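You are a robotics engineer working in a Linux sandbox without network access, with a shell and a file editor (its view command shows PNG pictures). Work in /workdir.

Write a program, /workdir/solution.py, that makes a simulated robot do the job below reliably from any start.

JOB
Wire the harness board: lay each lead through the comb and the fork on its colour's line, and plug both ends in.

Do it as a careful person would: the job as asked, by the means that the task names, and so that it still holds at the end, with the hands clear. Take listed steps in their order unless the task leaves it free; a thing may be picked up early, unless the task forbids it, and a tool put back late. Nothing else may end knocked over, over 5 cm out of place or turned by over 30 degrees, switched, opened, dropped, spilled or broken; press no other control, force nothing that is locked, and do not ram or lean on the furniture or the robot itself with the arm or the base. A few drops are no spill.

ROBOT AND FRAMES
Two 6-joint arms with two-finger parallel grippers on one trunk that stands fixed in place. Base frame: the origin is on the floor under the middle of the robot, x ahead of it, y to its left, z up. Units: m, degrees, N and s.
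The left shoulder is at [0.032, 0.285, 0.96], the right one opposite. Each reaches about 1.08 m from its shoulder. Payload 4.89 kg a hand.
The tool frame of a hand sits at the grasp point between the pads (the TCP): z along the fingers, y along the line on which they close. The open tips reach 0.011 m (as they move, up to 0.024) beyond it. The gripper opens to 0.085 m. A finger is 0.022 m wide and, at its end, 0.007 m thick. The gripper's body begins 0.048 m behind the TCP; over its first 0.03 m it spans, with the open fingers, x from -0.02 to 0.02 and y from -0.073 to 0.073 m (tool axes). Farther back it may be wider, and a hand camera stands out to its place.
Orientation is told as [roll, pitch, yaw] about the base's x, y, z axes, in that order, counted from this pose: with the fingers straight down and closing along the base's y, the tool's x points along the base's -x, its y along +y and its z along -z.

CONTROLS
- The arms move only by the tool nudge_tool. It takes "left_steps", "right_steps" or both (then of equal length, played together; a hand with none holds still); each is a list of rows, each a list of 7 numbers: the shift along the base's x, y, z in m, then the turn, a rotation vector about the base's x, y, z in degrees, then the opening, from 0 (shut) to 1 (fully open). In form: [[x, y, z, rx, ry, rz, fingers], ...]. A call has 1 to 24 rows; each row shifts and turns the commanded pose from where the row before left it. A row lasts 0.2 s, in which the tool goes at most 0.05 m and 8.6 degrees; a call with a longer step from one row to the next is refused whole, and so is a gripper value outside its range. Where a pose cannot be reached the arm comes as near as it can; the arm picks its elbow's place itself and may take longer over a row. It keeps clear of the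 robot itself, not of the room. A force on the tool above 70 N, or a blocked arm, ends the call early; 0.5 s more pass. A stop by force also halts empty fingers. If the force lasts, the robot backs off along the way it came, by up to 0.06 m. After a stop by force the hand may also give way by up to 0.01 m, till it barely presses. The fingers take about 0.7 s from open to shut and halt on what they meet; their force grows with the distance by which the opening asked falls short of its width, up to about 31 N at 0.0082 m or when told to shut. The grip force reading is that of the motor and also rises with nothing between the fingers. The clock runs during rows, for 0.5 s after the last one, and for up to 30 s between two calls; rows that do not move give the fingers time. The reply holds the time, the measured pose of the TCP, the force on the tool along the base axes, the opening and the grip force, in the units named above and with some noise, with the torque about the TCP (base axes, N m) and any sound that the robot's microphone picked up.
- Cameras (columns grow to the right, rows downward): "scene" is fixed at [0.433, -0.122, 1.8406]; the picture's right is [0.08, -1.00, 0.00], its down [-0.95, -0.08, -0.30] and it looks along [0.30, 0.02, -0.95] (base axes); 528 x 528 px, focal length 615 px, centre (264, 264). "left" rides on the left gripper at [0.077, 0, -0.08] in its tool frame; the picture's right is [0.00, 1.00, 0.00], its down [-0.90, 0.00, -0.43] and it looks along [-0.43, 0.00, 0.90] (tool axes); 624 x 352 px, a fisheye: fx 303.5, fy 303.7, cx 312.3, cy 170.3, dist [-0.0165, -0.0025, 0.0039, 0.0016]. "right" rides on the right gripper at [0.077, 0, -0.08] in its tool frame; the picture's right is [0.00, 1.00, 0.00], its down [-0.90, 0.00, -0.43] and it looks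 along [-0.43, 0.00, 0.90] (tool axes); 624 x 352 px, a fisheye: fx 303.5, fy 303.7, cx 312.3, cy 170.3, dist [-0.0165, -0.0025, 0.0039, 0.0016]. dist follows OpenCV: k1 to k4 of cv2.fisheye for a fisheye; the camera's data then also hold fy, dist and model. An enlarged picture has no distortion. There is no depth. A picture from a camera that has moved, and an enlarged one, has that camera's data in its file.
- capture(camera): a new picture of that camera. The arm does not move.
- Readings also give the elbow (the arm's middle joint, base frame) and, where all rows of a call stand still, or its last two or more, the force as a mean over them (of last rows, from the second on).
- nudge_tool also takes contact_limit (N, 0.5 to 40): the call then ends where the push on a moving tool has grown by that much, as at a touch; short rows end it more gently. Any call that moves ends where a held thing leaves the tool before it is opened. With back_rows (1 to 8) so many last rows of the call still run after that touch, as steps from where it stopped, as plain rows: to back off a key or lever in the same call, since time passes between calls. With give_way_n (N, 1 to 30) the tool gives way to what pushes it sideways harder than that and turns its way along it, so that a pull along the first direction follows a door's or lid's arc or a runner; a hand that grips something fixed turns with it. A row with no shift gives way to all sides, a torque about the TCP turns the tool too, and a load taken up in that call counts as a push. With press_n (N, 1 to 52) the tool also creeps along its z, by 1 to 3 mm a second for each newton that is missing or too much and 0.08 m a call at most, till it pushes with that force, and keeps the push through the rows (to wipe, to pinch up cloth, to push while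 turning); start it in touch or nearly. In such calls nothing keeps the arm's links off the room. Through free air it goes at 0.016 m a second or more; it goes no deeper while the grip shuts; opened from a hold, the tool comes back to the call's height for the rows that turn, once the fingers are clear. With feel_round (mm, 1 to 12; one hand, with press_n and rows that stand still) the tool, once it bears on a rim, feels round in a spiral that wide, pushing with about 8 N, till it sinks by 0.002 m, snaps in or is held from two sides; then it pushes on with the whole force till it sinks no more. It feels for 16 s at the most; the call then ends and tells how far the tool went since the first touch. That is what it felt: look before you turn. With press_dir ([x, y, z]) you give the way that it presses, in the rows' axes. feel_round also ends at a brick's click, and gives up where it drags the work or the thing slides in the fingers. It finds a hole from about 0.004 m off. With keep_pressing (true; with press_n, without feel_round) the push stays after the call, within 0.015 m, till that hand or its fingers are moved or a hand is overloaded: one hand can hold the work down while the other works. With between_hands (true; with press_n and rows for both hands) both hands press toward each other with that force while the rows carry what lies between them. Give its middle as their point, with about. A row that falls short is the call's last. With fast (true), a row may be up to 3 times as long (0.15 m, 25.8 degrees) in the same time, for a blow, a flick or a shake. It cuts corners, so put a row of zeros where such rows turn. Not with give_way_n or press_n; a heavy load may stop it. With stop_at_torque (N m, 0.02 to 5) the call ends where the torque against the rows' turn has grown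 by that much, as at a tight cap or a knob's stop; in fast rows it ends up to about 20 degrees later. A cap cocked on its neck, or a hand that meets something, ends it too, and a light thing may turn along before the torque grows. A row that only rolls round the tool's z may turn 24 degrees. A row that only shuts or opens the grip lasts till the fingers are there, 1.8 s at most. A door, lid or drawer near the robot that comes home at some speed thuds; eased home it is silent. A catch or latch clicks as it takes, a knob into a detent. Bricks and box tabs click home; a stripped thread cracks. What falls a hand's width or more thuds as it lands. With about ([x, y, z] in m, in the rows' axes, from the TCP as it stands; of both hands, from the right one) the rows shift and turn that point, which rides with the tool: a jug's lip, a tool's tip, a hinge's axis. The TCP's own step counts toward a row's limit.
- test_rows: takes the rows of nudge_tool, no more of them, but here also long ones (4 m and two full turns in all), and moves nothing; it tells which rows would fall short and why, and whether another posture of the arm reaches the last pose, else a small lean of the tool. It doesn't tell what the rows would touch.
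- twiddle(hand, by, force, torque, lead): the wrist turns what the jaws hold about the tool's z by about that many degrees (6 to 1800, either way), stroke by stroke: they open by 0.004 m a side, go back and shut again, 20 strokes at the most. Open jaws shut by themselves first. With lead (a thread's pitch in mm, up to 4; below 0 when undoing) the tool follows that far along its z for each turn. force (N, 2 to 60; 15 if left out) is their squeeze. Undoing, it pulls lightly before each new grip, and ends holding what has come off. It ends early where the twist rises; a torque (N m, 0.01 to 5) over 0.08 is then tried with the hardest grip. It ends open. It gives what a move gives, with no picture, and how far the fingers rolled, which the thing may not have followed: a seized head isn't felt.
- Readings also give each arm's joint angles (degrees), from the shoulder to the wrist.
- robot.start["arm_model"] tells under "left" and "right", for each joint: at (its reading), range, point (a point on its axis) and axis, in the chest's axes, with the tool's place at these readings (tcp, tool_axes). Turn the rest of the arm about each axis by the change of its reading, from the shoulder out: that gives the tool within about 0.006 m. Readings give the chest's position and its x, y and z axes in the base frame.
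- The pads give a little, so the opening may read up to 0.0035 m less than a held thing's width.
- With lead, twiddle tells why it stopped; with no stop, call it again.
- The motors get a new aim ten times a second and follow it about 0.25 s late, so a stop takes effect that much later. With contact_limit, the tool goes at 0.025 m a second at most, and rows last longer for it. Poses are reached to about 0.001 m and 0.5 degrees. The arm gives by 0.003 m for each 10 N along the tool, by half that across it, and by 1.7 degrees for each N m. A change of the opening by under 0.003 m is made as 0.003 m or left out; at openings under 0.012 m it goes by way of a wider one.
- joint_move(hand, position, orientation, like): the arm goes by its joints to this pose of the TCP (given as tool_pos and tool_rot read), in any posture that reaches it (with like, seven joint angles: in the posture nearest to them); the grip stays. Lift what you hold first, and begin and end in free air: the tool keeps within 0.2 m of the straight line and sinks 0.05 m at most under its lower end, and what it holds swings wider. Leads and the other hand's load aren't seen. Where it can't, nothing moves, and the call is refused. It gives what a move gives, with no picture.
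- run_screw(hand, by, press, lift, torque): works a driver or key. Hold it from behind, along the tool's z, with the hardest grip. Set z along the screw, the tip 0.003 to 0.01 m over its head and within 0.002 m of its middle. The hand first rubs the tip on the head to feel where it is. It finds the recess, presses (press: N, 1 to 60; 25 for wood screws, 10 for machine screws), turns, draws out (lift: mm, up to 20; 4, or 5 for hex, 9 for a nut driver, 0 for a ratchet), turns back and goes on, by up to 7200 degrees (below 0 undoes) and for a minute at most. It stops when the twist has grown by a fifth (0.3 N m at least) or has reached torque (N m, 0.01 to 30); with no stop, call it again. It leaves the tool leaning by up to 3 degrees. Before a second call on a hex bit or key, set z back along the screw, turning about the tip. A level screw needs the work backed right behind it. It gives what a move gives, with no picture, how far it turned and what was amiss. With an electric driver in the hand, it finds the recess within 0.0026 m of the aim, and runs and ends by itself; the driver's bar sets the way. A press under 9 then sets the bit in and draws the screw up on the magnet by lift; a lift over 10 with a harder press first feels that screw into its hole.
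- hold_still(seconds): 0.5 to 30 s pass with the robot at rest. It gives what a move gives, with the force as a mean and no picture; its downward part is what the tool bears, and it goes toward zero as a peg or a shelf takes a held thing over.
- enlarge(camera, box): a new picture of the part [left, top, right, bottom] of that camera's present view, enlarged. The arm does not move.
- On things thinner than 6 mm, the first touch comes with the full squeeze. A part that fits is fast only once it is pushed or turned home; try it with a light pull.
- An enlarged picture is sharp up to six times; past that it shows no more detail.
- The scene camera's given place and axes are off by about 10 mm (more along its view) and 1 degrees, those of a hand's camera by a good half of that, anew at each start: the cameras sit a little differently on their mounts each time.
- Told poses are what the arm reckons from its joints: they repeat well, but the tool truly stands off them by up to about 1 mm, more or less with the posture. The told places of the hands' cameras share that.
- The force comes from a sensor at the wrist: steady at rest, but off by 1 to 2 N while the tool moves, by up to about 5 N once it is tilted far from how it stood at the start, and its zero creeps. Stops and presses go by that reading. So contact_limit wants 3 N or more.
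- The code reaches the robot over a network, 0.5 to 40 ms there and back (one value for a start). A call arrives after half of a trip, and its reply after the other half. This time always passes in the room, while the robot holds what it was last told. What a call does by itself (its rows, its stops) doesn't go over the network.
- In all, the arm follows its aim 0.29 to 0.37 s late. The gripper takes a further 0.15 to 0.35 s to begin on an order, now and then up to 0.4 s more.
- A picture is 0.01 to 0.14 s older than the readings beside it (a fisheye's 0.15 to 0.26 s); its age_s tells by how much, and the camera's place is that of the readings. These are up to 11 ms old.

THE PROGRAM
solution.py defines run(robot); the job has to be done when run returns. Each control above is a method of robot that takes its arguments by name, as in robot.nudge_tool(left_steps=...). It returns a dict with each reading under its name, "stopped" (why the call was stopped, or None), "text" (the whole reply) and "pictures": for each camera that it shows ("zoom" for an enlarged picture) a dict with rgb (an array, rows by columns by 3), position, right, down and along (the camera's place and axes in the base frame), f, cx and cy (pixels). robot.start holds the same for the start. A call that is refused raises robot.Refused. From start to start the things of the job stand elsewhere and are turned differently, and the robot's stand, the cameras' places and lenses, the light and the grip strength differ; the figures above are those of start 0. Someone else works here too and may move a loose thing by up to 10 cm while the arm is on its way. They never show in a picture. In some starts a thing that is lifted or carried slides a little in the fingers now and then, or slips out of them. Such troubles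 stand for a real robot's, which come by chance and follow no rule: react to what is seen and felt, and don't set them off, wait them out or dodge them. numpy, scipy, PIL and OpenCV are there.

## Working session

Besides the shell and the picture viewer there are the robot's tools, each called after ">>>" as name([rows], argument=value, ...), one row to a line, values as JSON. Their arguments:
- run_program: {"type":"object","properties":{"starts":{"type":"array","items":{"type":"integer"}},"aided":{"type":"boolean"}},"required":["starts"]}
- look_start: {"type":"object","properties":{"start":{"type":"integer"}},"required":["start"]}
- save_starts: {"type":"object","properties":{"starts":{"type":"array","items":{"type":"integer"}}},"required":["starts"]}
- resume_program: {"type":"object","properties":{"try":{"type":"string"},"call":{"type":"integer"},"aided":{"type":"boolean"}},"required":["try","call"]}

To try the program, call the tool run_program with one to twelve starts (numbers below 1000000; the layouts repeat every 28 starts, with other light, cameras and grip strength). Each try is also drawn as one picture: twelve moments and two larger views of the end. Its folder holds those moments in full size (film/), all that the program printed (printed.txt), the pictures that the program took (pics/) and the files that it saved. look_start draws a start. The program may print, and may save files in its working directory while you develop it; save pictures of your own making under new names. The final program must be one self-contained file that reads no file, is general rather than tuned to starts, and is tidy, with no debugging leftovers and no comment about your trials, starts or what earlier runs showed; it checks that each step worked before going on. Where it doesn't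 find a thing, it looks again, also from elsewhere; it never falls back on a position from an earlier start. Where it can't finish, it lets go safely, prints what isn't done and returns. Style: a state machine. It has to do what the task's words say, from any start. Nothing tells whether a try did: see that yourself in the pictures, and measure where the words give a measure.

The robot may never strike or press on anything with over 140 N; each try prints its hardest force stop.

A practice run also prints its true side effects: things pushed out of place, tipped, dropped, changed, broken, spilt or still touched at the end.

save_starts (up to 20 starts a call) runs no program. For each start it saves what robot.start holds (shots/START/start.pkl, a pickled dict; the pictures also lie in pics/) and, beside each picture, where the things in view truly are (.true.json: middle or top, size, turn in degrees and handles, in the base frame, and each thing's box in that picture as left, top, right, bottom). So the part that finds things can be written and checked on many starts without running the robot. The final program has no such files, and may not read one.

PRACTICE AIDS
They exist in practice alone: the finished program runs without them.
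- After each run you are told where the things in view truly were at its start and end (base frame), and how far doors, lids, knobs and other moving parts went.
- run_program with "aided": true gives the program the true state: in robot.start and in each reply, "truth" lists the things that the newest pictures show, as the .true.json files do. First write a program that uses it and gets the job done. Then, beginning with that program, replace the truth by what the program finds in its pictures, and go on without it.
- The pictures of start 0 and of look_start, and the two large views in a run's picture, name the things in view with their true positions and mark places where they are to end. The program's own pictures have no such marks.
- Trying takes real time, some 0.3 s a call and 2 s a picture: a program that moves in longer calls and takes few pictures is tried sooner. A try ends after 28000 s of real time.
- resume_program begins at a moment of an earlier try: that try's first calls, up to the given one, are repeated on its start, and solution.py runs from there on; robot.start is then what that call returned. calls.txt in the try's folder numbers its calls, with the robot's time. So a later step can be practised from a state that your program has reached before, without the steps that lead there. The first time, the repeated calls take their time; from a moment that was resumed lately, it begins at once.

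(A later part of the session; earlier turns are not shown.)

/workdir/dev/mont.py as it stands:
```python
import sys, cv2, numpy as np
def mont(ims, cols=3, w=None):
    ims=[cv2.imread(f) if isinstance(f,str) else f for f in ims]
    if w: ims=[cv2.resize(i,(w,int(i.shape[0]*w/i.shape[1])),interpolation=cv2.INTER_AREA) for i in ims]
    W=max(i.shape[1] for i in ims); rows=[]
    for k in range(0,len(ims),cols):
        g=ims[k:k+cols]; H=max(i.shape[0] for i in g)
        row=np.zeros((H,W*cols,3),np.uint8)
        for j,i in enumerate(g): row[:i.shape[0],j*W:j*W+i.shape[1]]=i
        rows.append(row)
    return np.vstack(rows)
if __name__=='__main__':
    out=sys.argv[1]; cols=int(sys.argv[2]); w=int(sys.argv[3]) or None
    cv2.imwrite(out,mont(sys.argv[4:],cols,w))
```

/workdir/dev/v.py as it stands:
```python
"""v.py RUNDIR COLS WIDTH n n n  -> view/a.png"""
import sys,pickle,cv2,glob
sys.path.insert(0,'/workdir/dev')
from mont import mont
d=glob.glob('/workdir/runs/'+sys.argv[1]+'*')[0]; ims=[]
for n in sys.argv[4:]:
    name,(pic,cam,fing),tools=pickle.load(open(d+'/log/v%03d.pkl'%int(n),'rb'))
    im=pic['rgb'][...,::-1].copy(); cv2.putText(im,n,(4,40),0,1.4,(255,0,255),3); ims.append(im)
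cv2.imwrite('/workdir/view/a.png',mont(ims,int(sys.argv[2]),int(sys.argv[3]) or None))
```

View /workdir/view/a.png

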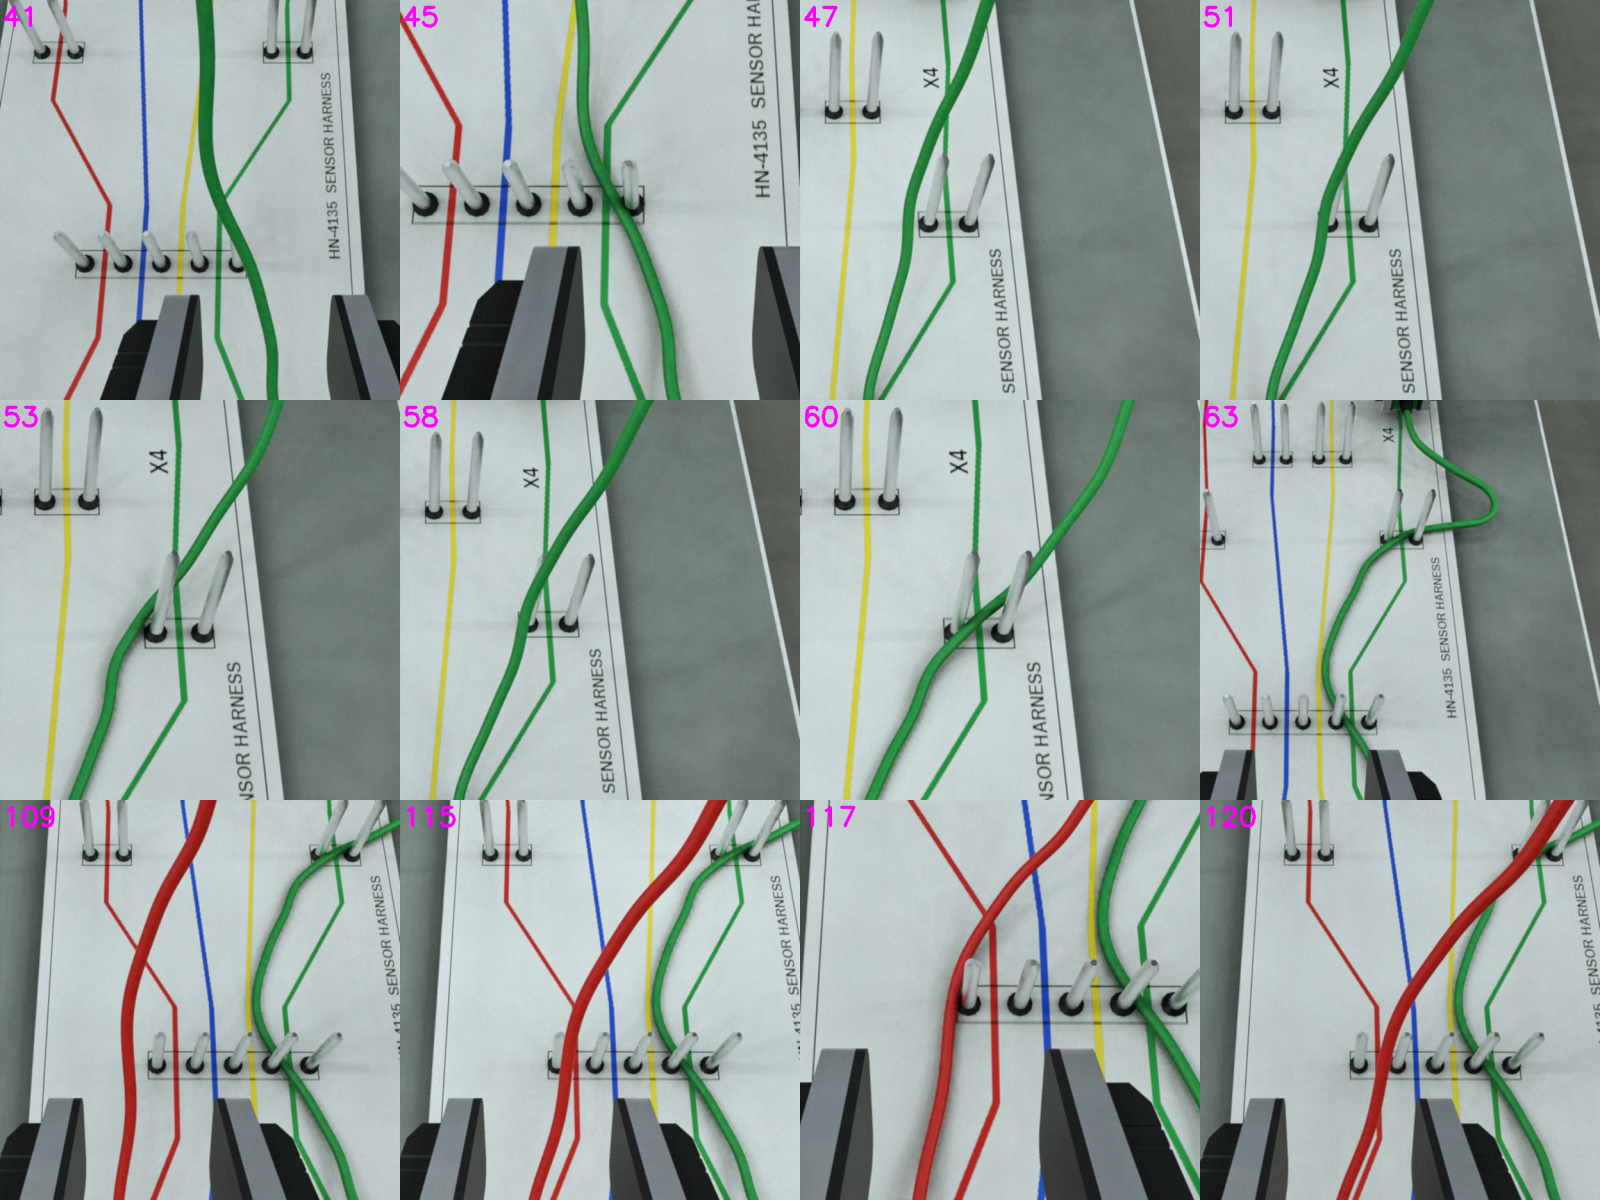

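```bash
cd /workdir && f=runs/015_start0/out.txt; n=$(grep -n 'look yellow' $f | head -1 | cut -d: -f1); sed -n "$n,+75p" $f | cut -c1-220; echo ......; n=$(grep -n 'look blue' $f | head -1 | cut -d: -f1); sed -n "$n,+42p" $f | cut -c1-220; grep -n -B3 -A3 '70 N\|above' $f | cut -c1-200 | head -30
```

```text
== n371 t485 look yellow
       mv n372 l [199.  318.5  79.6] err [-1.5  2.4  0.4] F [ 0.2 -0.6 -0.6] gap 24.8 r [ 120.  -241.2   80.8] err [-0.6 -1.4  0.8] F [-1.  -0.5 -0.4] gap 24.0
     best_plug_fit n373 [212.1 312.7  -4.6  -0.6   0.7  -8.2] share 0.99
     best_plug_fit n374 [ 120.2 -239.    -4.6    0.5   -1.4  175.2] share 0.91
== n374 t490 relocate yellow
       mv n375 l [204.7 316.1  40. ] err [-2.3  2.2  1.3] F [ 0.4  0.1 -0.1] gap 32.0
       mv n376 l [207.5 315.5  22.2] err [-1.6  2.1  1.4] F [-0.1 -0.3  0.9] gap 32.0
       mv n377 l [207.3 315.5  22.9] err [-1.8  2.1  2.1] F [-0.3 -0.2  3.3] gap 26.0
       mv n378 l [164.5 310.2  39.2] err [-1.8  1.4  1. ] F [-0.   0.2 -0.5] gap 26.0
     n379 stopped in row 6 (left hand): the force on the tool changed by as much as was asked; the c | None
       mv n379 l [166.8 310.2  23. ] err [-1.3  1.6 -0.2] F [0.2 0.2 0.9] gap 26.0
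       mv n380 l [166.8 310.2  23. ] err [-1.3  1.6 -0.2] F [-0.4 -0.   0.4] gap 34.8
       mv n381 l [162.8 310.5  84.4] err [-2.   1.4 -0.6] F [ 0.2  0.5 -0.6] gap 34.8
== n381 t504 look yellow
       mv n382 r [ 119.9 -239.8   81. ] err [-0.3 -0.8  0.6] F [-0.4 -0.5 -0.1] gap 24.0 l [170.2 309.6  82.4] err [-1.3  1.5 -0.5] F [-0.1  0.2  0.4] gap 24.8
     best_plug_fit n383 [ 118.8 -246.1   -4.5    1.    -1.6  174.4] share 0.92
     best_plug_fit n384 [173.2 309.4  -4.   -1.1  -0.7  -3.7] share 0.92
== n384 t507 relocate yellow
       mv n385 r [ 118.8 -246.8   39.7] err [0. 0. 1.] F [-0.7 -0.  -0.1] gap 32.0
       mv n386 r [ 118.7 -247.1   22.3] err [-0.1 -0.6  1.6] F [-0.9 -1.   2.5] gap 32.0
       mv n387 r [ 118.7 -247.2   23. ] err [-0.1 -0.7  2.3] F [-1.2 -0.8  2.8] gap 26.0
       mv n388 r [ 129.6 -244.6   39.2] err [ 0.1 -0.7  1. ] F [-1.1  0.4  0.6] gap 26.0
       mv n389 r [ 129.7 -244.8   22.8] err [ 0.  -0.8  2.1] F [-0.5  0.4  1.8] gap 26.0
       mv n390 r [ 129.6 -244.9   21.7] err [-0.1 -0.9  1. ] F [-0.1  0.1  0.1] gap 34.8
       mv n391 r [ 129.1 -244.5   86.2] err [-0.3 -0.6  1.2] F [-1.4  0.5 -0.4] gap 34.8
== n391 t520 look yellow
       mv n392 l [172.  310.8  79.9] err [-1.3  1.4 -1.1] F [-0.1  0.3 -0.2] gap 24.8 r [ 129.2 -244.7   80.9] err [-0.8 -0.7  0.4] F [-1.  -0.3  0.1] gap 24.8
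     best_plug_fit n393 [173.2 313.4  -3.9  -0.9  -0.2  -0.4] share 0.90
     best_plug_fit n394 [ 129.7 -245.2   -4.8    0.8   -1.5  174. ] share 0.91
== n394 t524 grasp yellow
       mv n395 l [171.4 310.6  28.9] err [-1.8  1.2 -1. ] F [-0.3 -0.1  0.5] gap 24.8 r [ 129.3 -242.    29.3] err [-0.8 -0.8  0.2] F [-0.5  0.4  0.5] gap 24.8
       mv n396 l [171.5 310.8  12.6] err [-1.7  1.4 -1.3] F [-0.1  0.4  0.1] gap 24.8 r [ 129.4 -241.8   13.6] err [-0.7 -0.6  0.5] F [-1.   0.3 -0.2] gap 24.8
       mv n397 l [171.5 310.8  12.7] err [-1.7  1.4 -1.2] F [0.2 0.  0.5] gap 18.0 r [ 129.4 -241.8   13.6] err [-0.7 -0.6  0.5] F [-0.9  0.4  0.1] gap 18.0
       mv n398 l [171.5 310.4  57.8] err [-1.7  1.  -1.1] F [-0.2  0.1 -0.7] gap 18.0 r [ 128.9 -241.9   58.4] err [-1.2 -0.7  0.3] F [-0.6  0.1 -0.9] gap 18.0
     best_plug_fit n399 [  0.4   3.7 -18.2   0.4  -0.2   0.4] share 0.96
     best_plug_fit n400 [ -0.1   3.5 -19.   -0.3  -0.1  -0.2] share 0.92
== n400 t532 carry yellow
       mv n401 l [ 86.3 307.1 147. ] err [-1.8  1.4 -1.2] F [ 0.5  0.4 -0.7] gap 18.0 r [  43.5 -237.9  148.9] err [-0.9 -0.6 -0.1] F [-0.3 -0.  -0.6] gap 18.0
       mv n402 l [-21.8 214.7  37.1] err [-1.5  1.3 -1.1] F [-0.1  0.2  0.6] gap 18.0 r [  12.4 -168.9  386.5] err [-0.9 -0.5  0.1] F [-0.5 -0.4 -1.3] gap 18.0
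== n402 t541 plug_junction yellow
     best_plug_fit n403 [  0.1   3.3 -17.7   0.1  -0.1   0.3] share 0.96
       mv n404 l [-21.6 226.2  36.8] err [-1.8  1.6 -0.9] F [-0.6 -0.  -0.2] gap 18.0 r [  12.7 -157.2  386.4] err [-0.6  0.2  0. ] F [-0.2 -0.4 -2.1] gap 18.0
     n405 stopped in row 13 (left hand): the force on the tool changed by as much as was asked; the  | snap
       mv n405 l [-20.8 238.6  37.7] err [-1. -0.  0.] F [ 2.9 -1.1  1.8] gap 18.0 r [  12.9 -133.4  386.6] err [-0.4  0.   0.2] F [-0.9 -0.3 -1.4] gap 18.0
       mv n406 l [-20.5 238.2  37.3] err [-0.7  2.8 -0.4] F [0.8 5.8 1.7] gap 18.0 r [  12.8 -147.6  386.8] err [-0.5 -1.   0.4] F [-0.7 -0.5 -1.9] gap 18.0
       mv n407 l [-20.6 238.3  37.4] err [-0.8  0.9 -0.3] F [2.4 0.7 2. ] gap 18.0 r [  12.7 -145.5  386.5] err [-0.6 -0.9  0.1] F [-0.9 -0.3 -2.3] gap 18.0
       mv n408 l [-21.5 238.2  36.5] err [-1.7  0.8 -1.2] F [-0.   0.2 -0.5] gap 26.8
       mv n409 l [-21.3 238.   84.1] err [-1.5  0.5 -0.9] F [ 0.3  0.5 -0.4] gap 26.8
== n409 t551 lay_comb yellow
       mv n410 l [-17.  148.9 147.7] err [-2.3  1.  -1.3] F [ 1.3 -0.7  1.7] gap 26.8 r [   7.5 -145.7  386.6] err [-0.3 -0.8  0.2] F [-0.4 -0.2 -1.5] gap 18.0
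     cord_offset n411 ch2 y75 -1.1
       mv n412 l [-17.1 148.8 147.7] err [-2.4  0.9 -1.3] F [ 1.3 -0.6  1.7] gap 26.8 r [  10.2 -192.1  271.2] err [-1.1 -0.9  0.6] F [-0.8 -0.6 -1.1] gap 18.0
     cord_offset n413 ch2 y75 -1.2
== n413 t556 lay_fork yellow
       mv n414 l [ -6.7 148.6 147.9] err [-2.2  0.7 -1.1] F [ 0.3 -0.7  1.7] gap 26.8 r [ -25.6 -191.3  270.5] err [-0.7 -1.2 -0.1] F [-0.3 -0.6 -1.6] gap 18.0
     cord_offset n415 ch2 y-110 None
!! yellow: the cord is not where it should hang
== n415 t558 recover yellow
       mv n416 l [ -6.7 148.6 147.9] err [-2.2  0.7 -1.1] F [ 0.4 -0.8  1.9] gap 36.0
       mv n417 l [ -7.1 165.9 165. ] err [-2.6  0.3 -1.7] F [ 1.5 -0.9  1.7] gap 36.0
       mv n418 r [ -14.2 -193.3   41.9] err [-0.3 -1.  -0.1] F [-0.7 -0.2  0.1] gap 18.0
     n419 stopped in row 6 (right hand): the force on the tool changed by as much as was asked; the  | None
       mv n419 r [ -14.2 -193.6   25.7] err [-0.3 -1.3  0. ] F [-0.5 -0.2  0.9] gap 18.0
       mv n420 r [ -14.3 -193.6   25.7] err [-0.4 -1.3  0. ] F [-1.1 -0.2  0.3] gap 26.8
       mv n421 r [ -14.2 -193.6   84.6] err [-0.3 -1.4 -0.4] F [-0.5 -0.   0.1] gap 26.8
== n421 t569 survey yellow
       mv n422 l [-401.4  550.2  296.5] err [-3.1 -0.4 -1. ] F [ 0.6  0.3 -0.7] gap 24.8 r [-398.9 -450.4  296.6] err [-0.7 -1.  -0.9] F [-0.6 -0.2 -0. ] gap 24.0
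   bench {'red': ([[-151, -85, -84]], 0.0), 'blue': ([[263, 364, 87], [210, -198, -96]], 0.0), 'yellow': ([[-12, -212, -69]], 0.0)}
== n428 t572 look yellow
       mv n429 r [ -12.7 -212.5   91.1] err [-0.4 -0.5 -0.9] F [-1.1 -0.4 -0. ] gap 24.0
     best_plug_fit n430 [ -12.7 -211.2    8.    -3.2    5.2 -157. ] share 0.90
== n430 t576 grasp yellow
       mv n431 r [ -15.3 -208.3   41.5] err [-1.  -0.8 -0.3] F [-0.7 -0.   0.2] gap 24.0
       mv n432 r [ -14.9 -208.1   24.7] err [-0.6 -0.6 -1.1] F [-1.1 -0.1 -0.4] gap 24.0
       mv n433 r [ -14.9 -208.1   24.8] err [-0.6 -0.6 -1. ] F [-1.  -0.5 -0.1] gap 18.0
       mv n434 r [ -15.7 -208.1   70.1] err [-1.4 -0.6 -0.7] F [-0.4 -0.  -1.1] gap 18.0
......
== n1095 t1540 look blue
       mv n1096 l [239.6 366.7  77. ] err [-2.6  0.7 -0.5] F [-0.1 -0.6 -1.4] gap 24.8 r [ 207.1 -197.1   79.3] err [8.9 3.2 0.1] F [-1.  -1.1 -0.7] gap 24.8
     best_plug_fit n1097 [263.2 362.5  -4.9  -0.5   0.6  -5.4] share 1.00
     best_plug_fit n1098 [ 209.6 -197.7   -4.3   -0.9   -1.4  174.8] share 0.90
== n1098 t1546 relocate blue
       mv n1099 l [246.1 365.1  38. ] err [-2.5  0.9  0.9] F [-0.2 -0.5 -0.9] gap 32.0
       mv n1100 l [250.  364.7  20.7] err [-3.   1.1  1.1] F [0.1 0.  0.7] gap 32.0
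       mv n1101 l [250.2 365.   21.5] err [-2.8  1.4  1.9] F [-0.6  0.3  2. ] gap 26.0
       mv n1102 l [160.4 346.1  37.3] err [-2.6  0.7  0.5] F [-0.2 -0.6 -0.7] gap 26.0
       mv n1103 l [164.1 345.4  21.4] err [-2.9  0.3  1.6] F [-0.8 -0.   1.2] gap 26.0
       mv n1104 l [164.3 345.2  20.5] err [-2.7  0.1  0.7] F [-0.2 -1.  -0.1] gap 34.8
       mv n1105 l [158.  346.8  85.3] err [-2.7  1.2  0.3] F [-0.1 -0.3 -1. ] gap 34.8
== n1105 t1559 look blue
       mv n1106 r [ 207.3 -197.5   80.7] err [9.3 2.3 0.8] F [-0.6 -1.   0.2] gap 24.8 l [174.5 345.1  81. ] err [-3.   1.   0.5] F [-0.3  0.1 -0.2] gap 24.8
     best_plug_fit n1107 [ 209.  -205.9   -4.4   -1.7   -1.5  173.4] share 0.91
     best_plug_fit n1108 [179.4 347.8  -4.3  -0.7   1.3   4.2] share 1.00
== n1108 t1563 relocate blue
       mv n1109 r [ 213.4 -203.3   39.6] err [9.8 2.8 0.9] F [-0.2 -1.2 -0.1] gap 31.6
     n1110 stopped in row 7 (right hand): the force on the tool changed by as much as was asked; the  | None
       mv n1110 r [ 214.9 -203.5   23.6] err [9.3 2.5 1.2] F [-0.3 -0.8  1.1] gap 31.6
       mv n1111 r [ 214.7 -203.6   24.1] err [9.1 2.4 1.7] F [-0.8 -1.5  1.1] gap 26.0
       mv n1112 r [ 177.  -205.3   38.9] err [9.5 2.2 0.7] F [-1.  -0.6 -0.4] gap 26.0
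     n1113 stopped in row 6 (right hand): the force on the tool changed by as much as was asked; the  | None
       mv n1113 r [ 179.2 -205.2   24.4] err [10.3  2.4  0.9] F [-1.  -1.5  0.9] gap 26.0
       mv n1114 r [ 179.2 -205.1   24.4] err [10.3  2.5  0.9] F [-1.2 -1.4  0.6] gap 34.8
       mv n1115 r [ 176.6 -204.6   86. ] err [10.3  2.7  1. ] F [-0.8 -0.1 -0.2] gap 34.8
== n1115 t1576 look blue
       mv n1116 l [177.  348.6  80.8] err [-2.4  0.8  0. ] F [-0.5  0.1 -0.7] gap 24.8 r [ 180.6 -206.2   82.2] err [8.9 1.8 0.6] F [-0.6 -0.9 -0.3] gap 24.8
     best_plug_fit n1117 [178.5 351.5  -3.9  -0.9  -0.8  10.1] share 0.92
     best_plug_fit n1118 [ 173.1 -204.8   -4.8   -2.4   -0.8  172.7] share 0.99
== n1118 t1580 grasp blue
       mv n1119 l [176.8 348.3  29.8] err [-2.3  0.7 -0.1] F [-0.5  0.1 -0.3] gap 24.8 r [ 182.8 -198.5   29.9] err [9.2 2.3 0.8] F [-0.8 -0.7 -0.2] gap 24.8
     n1120 stopped in row 5 (right hand): the force on the tool changed by as much as was asked; the  | None
       mv n1120 l [177.2 348.2  23.9] err [-1.9  0.6 -0. ] F [-0.8 -0.  -0.4] gap 24.8 r [ 182.9 -198.5   25.5] err [9.3 2.3 0. ] F [-0.4 -0.6  0.1] gap 24.8
!! blue: something is in the fingers' way
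== n1120 t1583 recover blue
       mv n1121 l [177.1 348.2  24.1] err [-2.   0.6  0.2] F [-0.3 -0.2 -0.5] gap 34.0
       mv n1122 l [177.1 348.3  84.7] err [-2.   0.7 -0.3] F [-0.7  0.1 -1. ] gap 34.0
       mv n1123 r [ 183.  -198.6   25.7] err [9.4 2.2 0.2] F [-0.7 -0.8 -0.2] gap 33.5
       mv n1124 r [ 182.5 -198.7   84.3] err [ 8.9  2.1 -0.7] F [-0.8 -0.5 -0.7] gap 33.5
== n1124 t1588 survey blue
       mv n1125 l [-400.1  550.5  297.5] err [-1.8 -0.1  0. ] F [-0.3 -0.3 -0.1] gap 24.8 r [-388.2 -447.4  297.7] err [10.   2.   0.2] F [-1.5 -0.7 -0.3] gap 24.8
   bench {'red': ([[-152, -85, -84]], 0.0), 'blue': ([[177, 353, 102], [173, -205, -96]], 0.0), 'yellow': ([[17, -246, -54]], 0.0)}
1246-       mv n1055 l [-400.4  550.   296.9] err [-2.1 -0.6 -0.6] F [-0.2  0.2 -0.2] gap 34.0
1247-     n1056 stopped in row 2 (right hand): the held thing left the tool; the commanded pose is now the | None
1248-       mv n1056 l [-400.6  549.9  321.5] err [-2.3 -0.7 -0. ] F [-0.2  0.8 -1.3] gap 34.0
1249:     n1057 stopped in row 1 (right hand): the force on the tool passed its limit at 70 N (the reading | None
1250-       mv n1057 r [  10.  -233.4   38.9] err [7.7 2.7 1.4] F [-0.8 -0.6 -0.4] gap 21.2
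1251-       mv n1058 r [  10.1 -233.7   85.6] err [7.6 2.2 0.6] F [-0.5 -0.6 -1.2] gap 27.6
1252-== n1058 t1507 survey yellow
```

```bash
cd /workdir && f=runs/015_start0/out.txt; sed -n '/n21 t20/,/n41 ch3/p;/n60 t73/,/n72 t89/p' $f | cut -c1-220
```

```text
== n21 t20 look green
       mv n22 l [-135.9  154.    79.9] err [-1.9 -0.1 -0.1] F [-0.2  0.8  0.3] gap 24.4 r [-147.8 -334.4   79.2] err [ 0.3  1.4 -0.8] F [-1.3  0.7  0.8] gap 25.2
     best_plug_fit n23 [-133.9  152.6   -4.2   -1.    -0.2   -1.6] share 0.92
     best_plug_fit n24 [-148.3 -334.9   -4.8    0.6   -1.5  178.2] share 0.90
== n24 t25 grasp green
       mv n25 l [-135.2  149.3   30.4] err [-1.2  0.7  0.8] F [-0.1  0.2  0.6] gap 24.4 r [-148.3 -329.    28.6] err [-0.1  1.9 -0.5] F [-1.1  1.2  0. ] gap 25.2
       mv n26 l [-134.9  149.1   13.2] err [-0.9  0.5 -0.4] F [-0.5  0.1  1.3] gap 24.4 r [-147.8 -329.2   12.7] err [ 0.4  1.7 -0.4] F [-0.7  0.4  0.9] gap 25.2
       mv n27 l [-135.   149.1   13.2] err [-1.   0.5 -0.4] F [-0.6  0.3  0.9] gap 18.0 r [-147.8 -329.2   12.7] err [ 0.4  1.7 -0.4] F [-1.   0.3  0.9] gap 18.0
       mv n28 l [-135.2  149.    58.3] err [-1.2  0.4 -0.3] F [-0.5 -0.2 -0.4] gap 18.0 r [-148.5 -329.7   57.4] err [-0.3  1.2 -0.7] F [-0.7  0.6 -0.3] gap 18.0
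     best_plug_fit n29 [  0.4   4.1 -18.8   0.5  -0.2  -0. ] share 0.94
     best_plug_fit n30 [  0.1   5.9 -18.   -0.2  -0.2  -0. ] share 0.89
== n30 t33 carry green
       mv n31 l [-95.  142.8 148.2] err [-1.4  0.4 -0.6] F [-0.6  0.7 -0.3] gap 18.0 r [-107.8 -322.9  147.4] err [-0.3  1.6 -0.6] F [-0.4  0.2 -0.1] gap 18.0
       mv n32 l [-61.6 213.2  38.5] err [-1.3  0.1 -0.3] F [-0.6  0.4  0.5] gap 18.0 r [  23.2 -104.4  334.1] err [ 0.2  1.4 -1. ] F [-0.1 -0.3 -1.3] gap 18.0
== n32 t41 plug_junction green
     best_plug_fit n33 [  0.5   3.9 -18.6   0.4  -0.1  -0. ] share 0.90
       mv n34 l [-61.4 224.1  38.2] err [-1.5  0.2 -0.4] F [-0.5  0.4  0.1] gap 18.0 r [ 23.2 -93.3 334. ] err [ 0.2  1.5 -1.1] F [-0.6 -0.8 -1.4] gap 18.0
     n35 stopped in row 13 (left hand): the force on the tool changed by as much as was asked; the  | snap
       mv n35 l [-60.5 238.4  38.9] err [-0.6 -0.   0.3] F [ 0.9 -4.  -1. ] gap 18.0 r [ 23.3 -69.4 333.5] err [ 0.3  0.4 -1.6] F [-0.7 -0.7 -1. ] gap 18.0
       mv n36 l [-60.4 237.9  38.4] err [-0.5  2.7 -0.2] F [ 1.8  5.  -0.7] gap 18.0 r [ 23.  -83.3 333.7] err [-0.   0.3 -1.4] F [-0.6  0.4 -1. ] gap 18.0
       mv n37 l [-60.4 238.   38.5] err [-0.5  0.8 -0.1] F [ 3.6 -0.9 -0.9] gap 18.0 r [ 23.  -81.2 333.5] err [-0.   0.4 -1.6] F [-0.9  0.1 -0.6] gap 18.0
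       mv n38 l [-61.3 237.6  38.4] err [-1.4  0.4 -0.2] F [-0.3 -0.3  0.4] gap 26.8
       mv n39 l [-61.1 238.   85.1] err [-1.3  0.6  0.1] F [-0.4  0.3  0. ] gap 26.8
== n39 t51 lay_comb green
       mv n40 l [-45.7 148.2 149.2] err [-1.4  0.3  0.2] F [ 1.  -0.2  1.7] gap 26.8 r [ 10.3 -84.2 333.9] err [ 0.4  1.  -1.2] F [-1.1 -0.2 -1.6] gap 18.0
     cord_offset n41 ch3 y75 -5.3
== n60 t73 lay_slack green
       mv n61 r [ -67.8 -145.9   36.5] err [ 0.1  1.  -1.5] F [-1.1 -1.1  0.4] gap 18.0
       mv n62 l [ -1.2 148.5 148.5] err [-1.7  0.6 -0.5] F [ 0.7 -1.3  1.8] gap 26.8
     cord_offset n63 ch3 y75 2.9
     cord_offset n63 ch3 y-45 -0.5
       mv n64 l [-90.8 147.8 148.5] err [-1.3 -0.1 -0.5] F [ 1.2 -1.2  1.8] gap 26.8
     cord_offset n65 ch3 y75 4.7
     cord_offset n65 ch3 y-45 0.7
== n65 t79 plug_holder green
     best_plug_fit n66 [  0.3   6.3 -18.2  -0.1  -0.3  -0.5] share 0.78
       mv n67 r [ -67.7 -156.6   36.4] err [ 0.5  0.7 -1.1] F [-0.4  0.1 -0.4] gap 18.0
     n68  | snap
       mv n68 r [ -68.3 -171.4   37.6] err [-0.1 10.9  0.1] F [-0.4 26.8  0.9] gap 18.0
       mv n69 r [ -68.2 -170.4   36.8] err [-0.  -2.2 -0.7] F [-2.2 -9.1  1.2] gap 18.0
       mv n70 r [ -68.3 -170.4   36.9] err [-0.1 -0.2 -0.6] F [-0.4 -4.9  2.5] gap 18.0
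       mv n71 r [ -68.4 -170.5   36.9] err [-0.2 -0.3 -0.6] F [-0.4 -0.  -0.2] gap 26.8
       mv n72 r [ -68.  -169.3   83.8] err [ 0.3  0.9 -1.2] F [-0.5  0.4  0.4] gap 26.8
== n72 t89 survey green
```

```bash
cd /workdir && f=runs/015_start0/out.txt; sed -n '/n120 t156/,/n133 t171/p' $f | cut -c1-200; echo ...; sed -n '/n430 t576/,/n1058 t1507/p' $f | grep -v '  mv n' | cut -c1-150 | awk 'NR<42'; echo ...; sed -n '1232,1251p' $f | cut -c1-200;  python3 dev/v.py 015 4 400 411 413 415 430 130 131 135 1054
```

```text
== n120 t156 recover red
       mv n121 l [ 43.1 149.6 148.8] err [-1.3  1.7 -0.2] F [ 1.4 -0.9  1.8] gap 36.0
       mv n122 l [ 42.7 166.4 166.2] err [-1.7  0.8 -0.5] F [ 1.3 -0.8  1.5] gap 36.0
       mv n123 r [-132.   -48.5   25. ] err [-0.6 -1.4 -3.4] F [-0.8 -0.2 -0.3] gap 18.0
     n124 stopped in row 6 (right hand): the force on the tool changed by as much as was asked; the  | None
       mv n124 r [-131.7  -48.2   12.3] err [-0.3 -1.1  0. ] F [-0.2  0.2  1. ] gap 18.0
       mv n125 r [-131.8  -48.3   12.3] err [-0.4 -1.2  0. ] F [-0.2  0.1  0.6] gap 26.8
       mv n126 r [-131.7  -48.6   84.6] err [-0.2 -1.5 -0.4] F [-0.8  0.1 -0.2] gap 26.8
== n126 t167 survey red
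     n127  | thud
       mv n127 l [-399.7  551.2  296. ] err [-1.4  0.6 -1.5] F [0.4 0.1 0. ] gap 24.8 r [-399.4 -450.   297.5] err [-1.2 -0.6 -0. ] F [-0.   0.4 -0.3] gap 25.2
   bench {'red': ([[-171, -132, -102]], 0.0), 'blue': ([[263, 364, 87], [210, -198, -96]], 0.0), 'yellow': ([[212, 314, 81], [121, -240, -93]], 0.0)}
== n133 t171 look red
...
== n430 t576 grasp yellow
     best_plug_fit n435 [  0.2   4.3 -17.7  -3.   -1.   -0.4] share 0.93
== n435 t584 lay_comb yellow
     cord_offset n438 ch2 y75 -2.8
     cord_offset n440 ch2 y75 -1.3
== n440 t593 lay_fork yellow
     cord_offset n442 ch2 y-110 None
!! yellow: the cord is not where it should hang
== n442 t595 recover yellow
     n446 stopped in row 6 (right hand): the force on the tool changed by as much as was asked; the  | None
== n448 t606 survey yellow
   bench {'red': ([[-151, -85, -84]], 0.0), 'blue': ([[263, 364, 87], [210, -198, -96]], 0.0), 'yellow': ([[-9, -245, -60]], 0.0)}
== n455 t609 look yellow
     best_plug_fit n457 [ -11.6 -242.    12.7  -11.1   26.4 -147.8] share 0.88
== n457 t613 relocate yellow
     n462 stopped in row 6 (right hand): the force on the tool changed by as much as was asked; the  | None
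== n464 t625 look yellow
     best_plug_fit n466 [ -10.6 -237.5   12.2   -4.6   27.  -146.4] share 0.84
== n466 t627 relocate yellow
     n471 stopped in row 6 (right hand): the force on the tool changed by as much as was asked; the  | None
== n473 t639 look yellow
     best_plug_fit n475 [  -5.4 -237.6   11.4   -8.2   25.1 -145.2] share 0.97
== n475 t641 relocate yellow
== n482 t652 look yellow
     best_plug_fit n484 [  -3.7 -236.2   11.5   -8.4   25.3 -144. ] share 0.98
== n484 t654 relocate yellow
== n491 t666 look yellow
     best_plug_fit n493 [   2.  -236.    11.2   -8.4   23.9 -142.9] share 0.98
== n493 t668 relocate yellow
     n498 stopped in row 6 (right hand): the force on the tool changed by as much as was asked; the  | None
== n500 t679 look yellow
     best_plug_fit n502 [   5.5 -234.7   11.    -8.3   22.8 -141.8] share 0.98
== n502 t681 relocate yellow
== n509 t692 look yellow
     best_plug_fit n511 [   6.8 -234.3   11.2   -8.3   22.7 -141.6] share 0.98
== n511 t694 relocate yellow
     n516 stopped in row 6 (right hand): the force on the tool changed by as much as was asked; the  | None
== n518 t705 look yellow
     best_plug_fit n520 [   7.  -234.4   11.2   -8.3   22.7 -141.4] share 0.97
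== n520 t707 relocate yellow
== n527 t718 look yellow
...
     n1047 stopped in row 6 (right hand): the force on the tool changed by as much as was asked; the  | None
       mv n1047 r [   5.1 -230.4   34.9] err [ 6.8  1.3 -0.1] F [-0.4  0.2  0. ] gap 26.0
       mv n1048 r [   5.1 -230.4   35.1] err [6.8 1.3 0.1] F [-0.8 -0.   0.1] gap 34.8
       mv n1049 r [   5.  -229.7   84.8] err [ 6.5  1.8 -0.2] F [-0.8 -0.6 -1.4] gap 34.8
== n1049 t1493 look yellow
       mv n1050 r [   4.6 -229.7   94.5] err [ 6.6  2.2 -0.3] F [-0.8 -0.4 -0.3] gap 24.8
     best_plug_fit n1051 [   2.1 -236.3   11.1   -8.9   23.  -139.8] share 0.99
== n1051 t1497 relocate yellow
       mv n1052 r [   9.1 -234.1   50.6] err [6.7 1.9 0.6] F [-0.2  0.1 -0.5] gap 24.8
     n1053 stopped in row 7 (right hand): the force on the tool changed by as much as was asked; the  | None
       mv n1053 r [   8.8 -233.8   37.4] err [ 6.5  2.3 -0.1] F [-0.8 -0.1  0.7] gap 24.8
       mv n1054 r [   9.6 -233.6   37.7] err [7.3 2.5 0.2] F [-0.4 -0.5 -0.1] gap 0.0
!! yellow: the fingers have missed a plug
== n1054 t1502 recover yellow
       mv n1055 l [-400.4  550.   296.9] err [-2.1 -0.6 -0.6] F [-0.2  0.2 -0.2] gap 34.0
     n1056 stopped in row 2 (right hand): the held thing left the tool; the commanded pose is now the | None
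       mv n1056 l [-400.6  549.9  321.5] err [-2.3 -0.7 -0. ] F [-0.2  0.8 -1.3] gap 34.0
     n1057 stopped in row 1 (right hand): the force on the tool passed its limit at 70 N (the reading | None
       mv n1057 r [  10.  -233.4   38.9] err [7.7 2.7 1.4] F [-0.8 -0.6 -0.4] gap 21.2
       mv n1058 r [  10.1 -233.7   85.6] err [7.6 2.2 0.6] F [-0.5 -0.6 -1.2] gap 27.6Traceback (most recent call last):
  File "/workdir/dev/v.py", line 7, in <module>
    name,(pic,cam,fing),tools=pickle.load(open(d+'/log/v%03d.pkl'%int(n),'rb'))
                                          ~~~~^^^^^^^^^^^^^^^^^^^^^^^^^^^^^^^^
FileNotFoundError: [Errno 2] No such file or directory: '/workdir/runs/015_start0/log/v1054.pkl'
```

```bash
cd /workdir && python3 dev/v.py 015 4 400 411 413 415 430 132 457 520 1051
```

```text
(no output)
```

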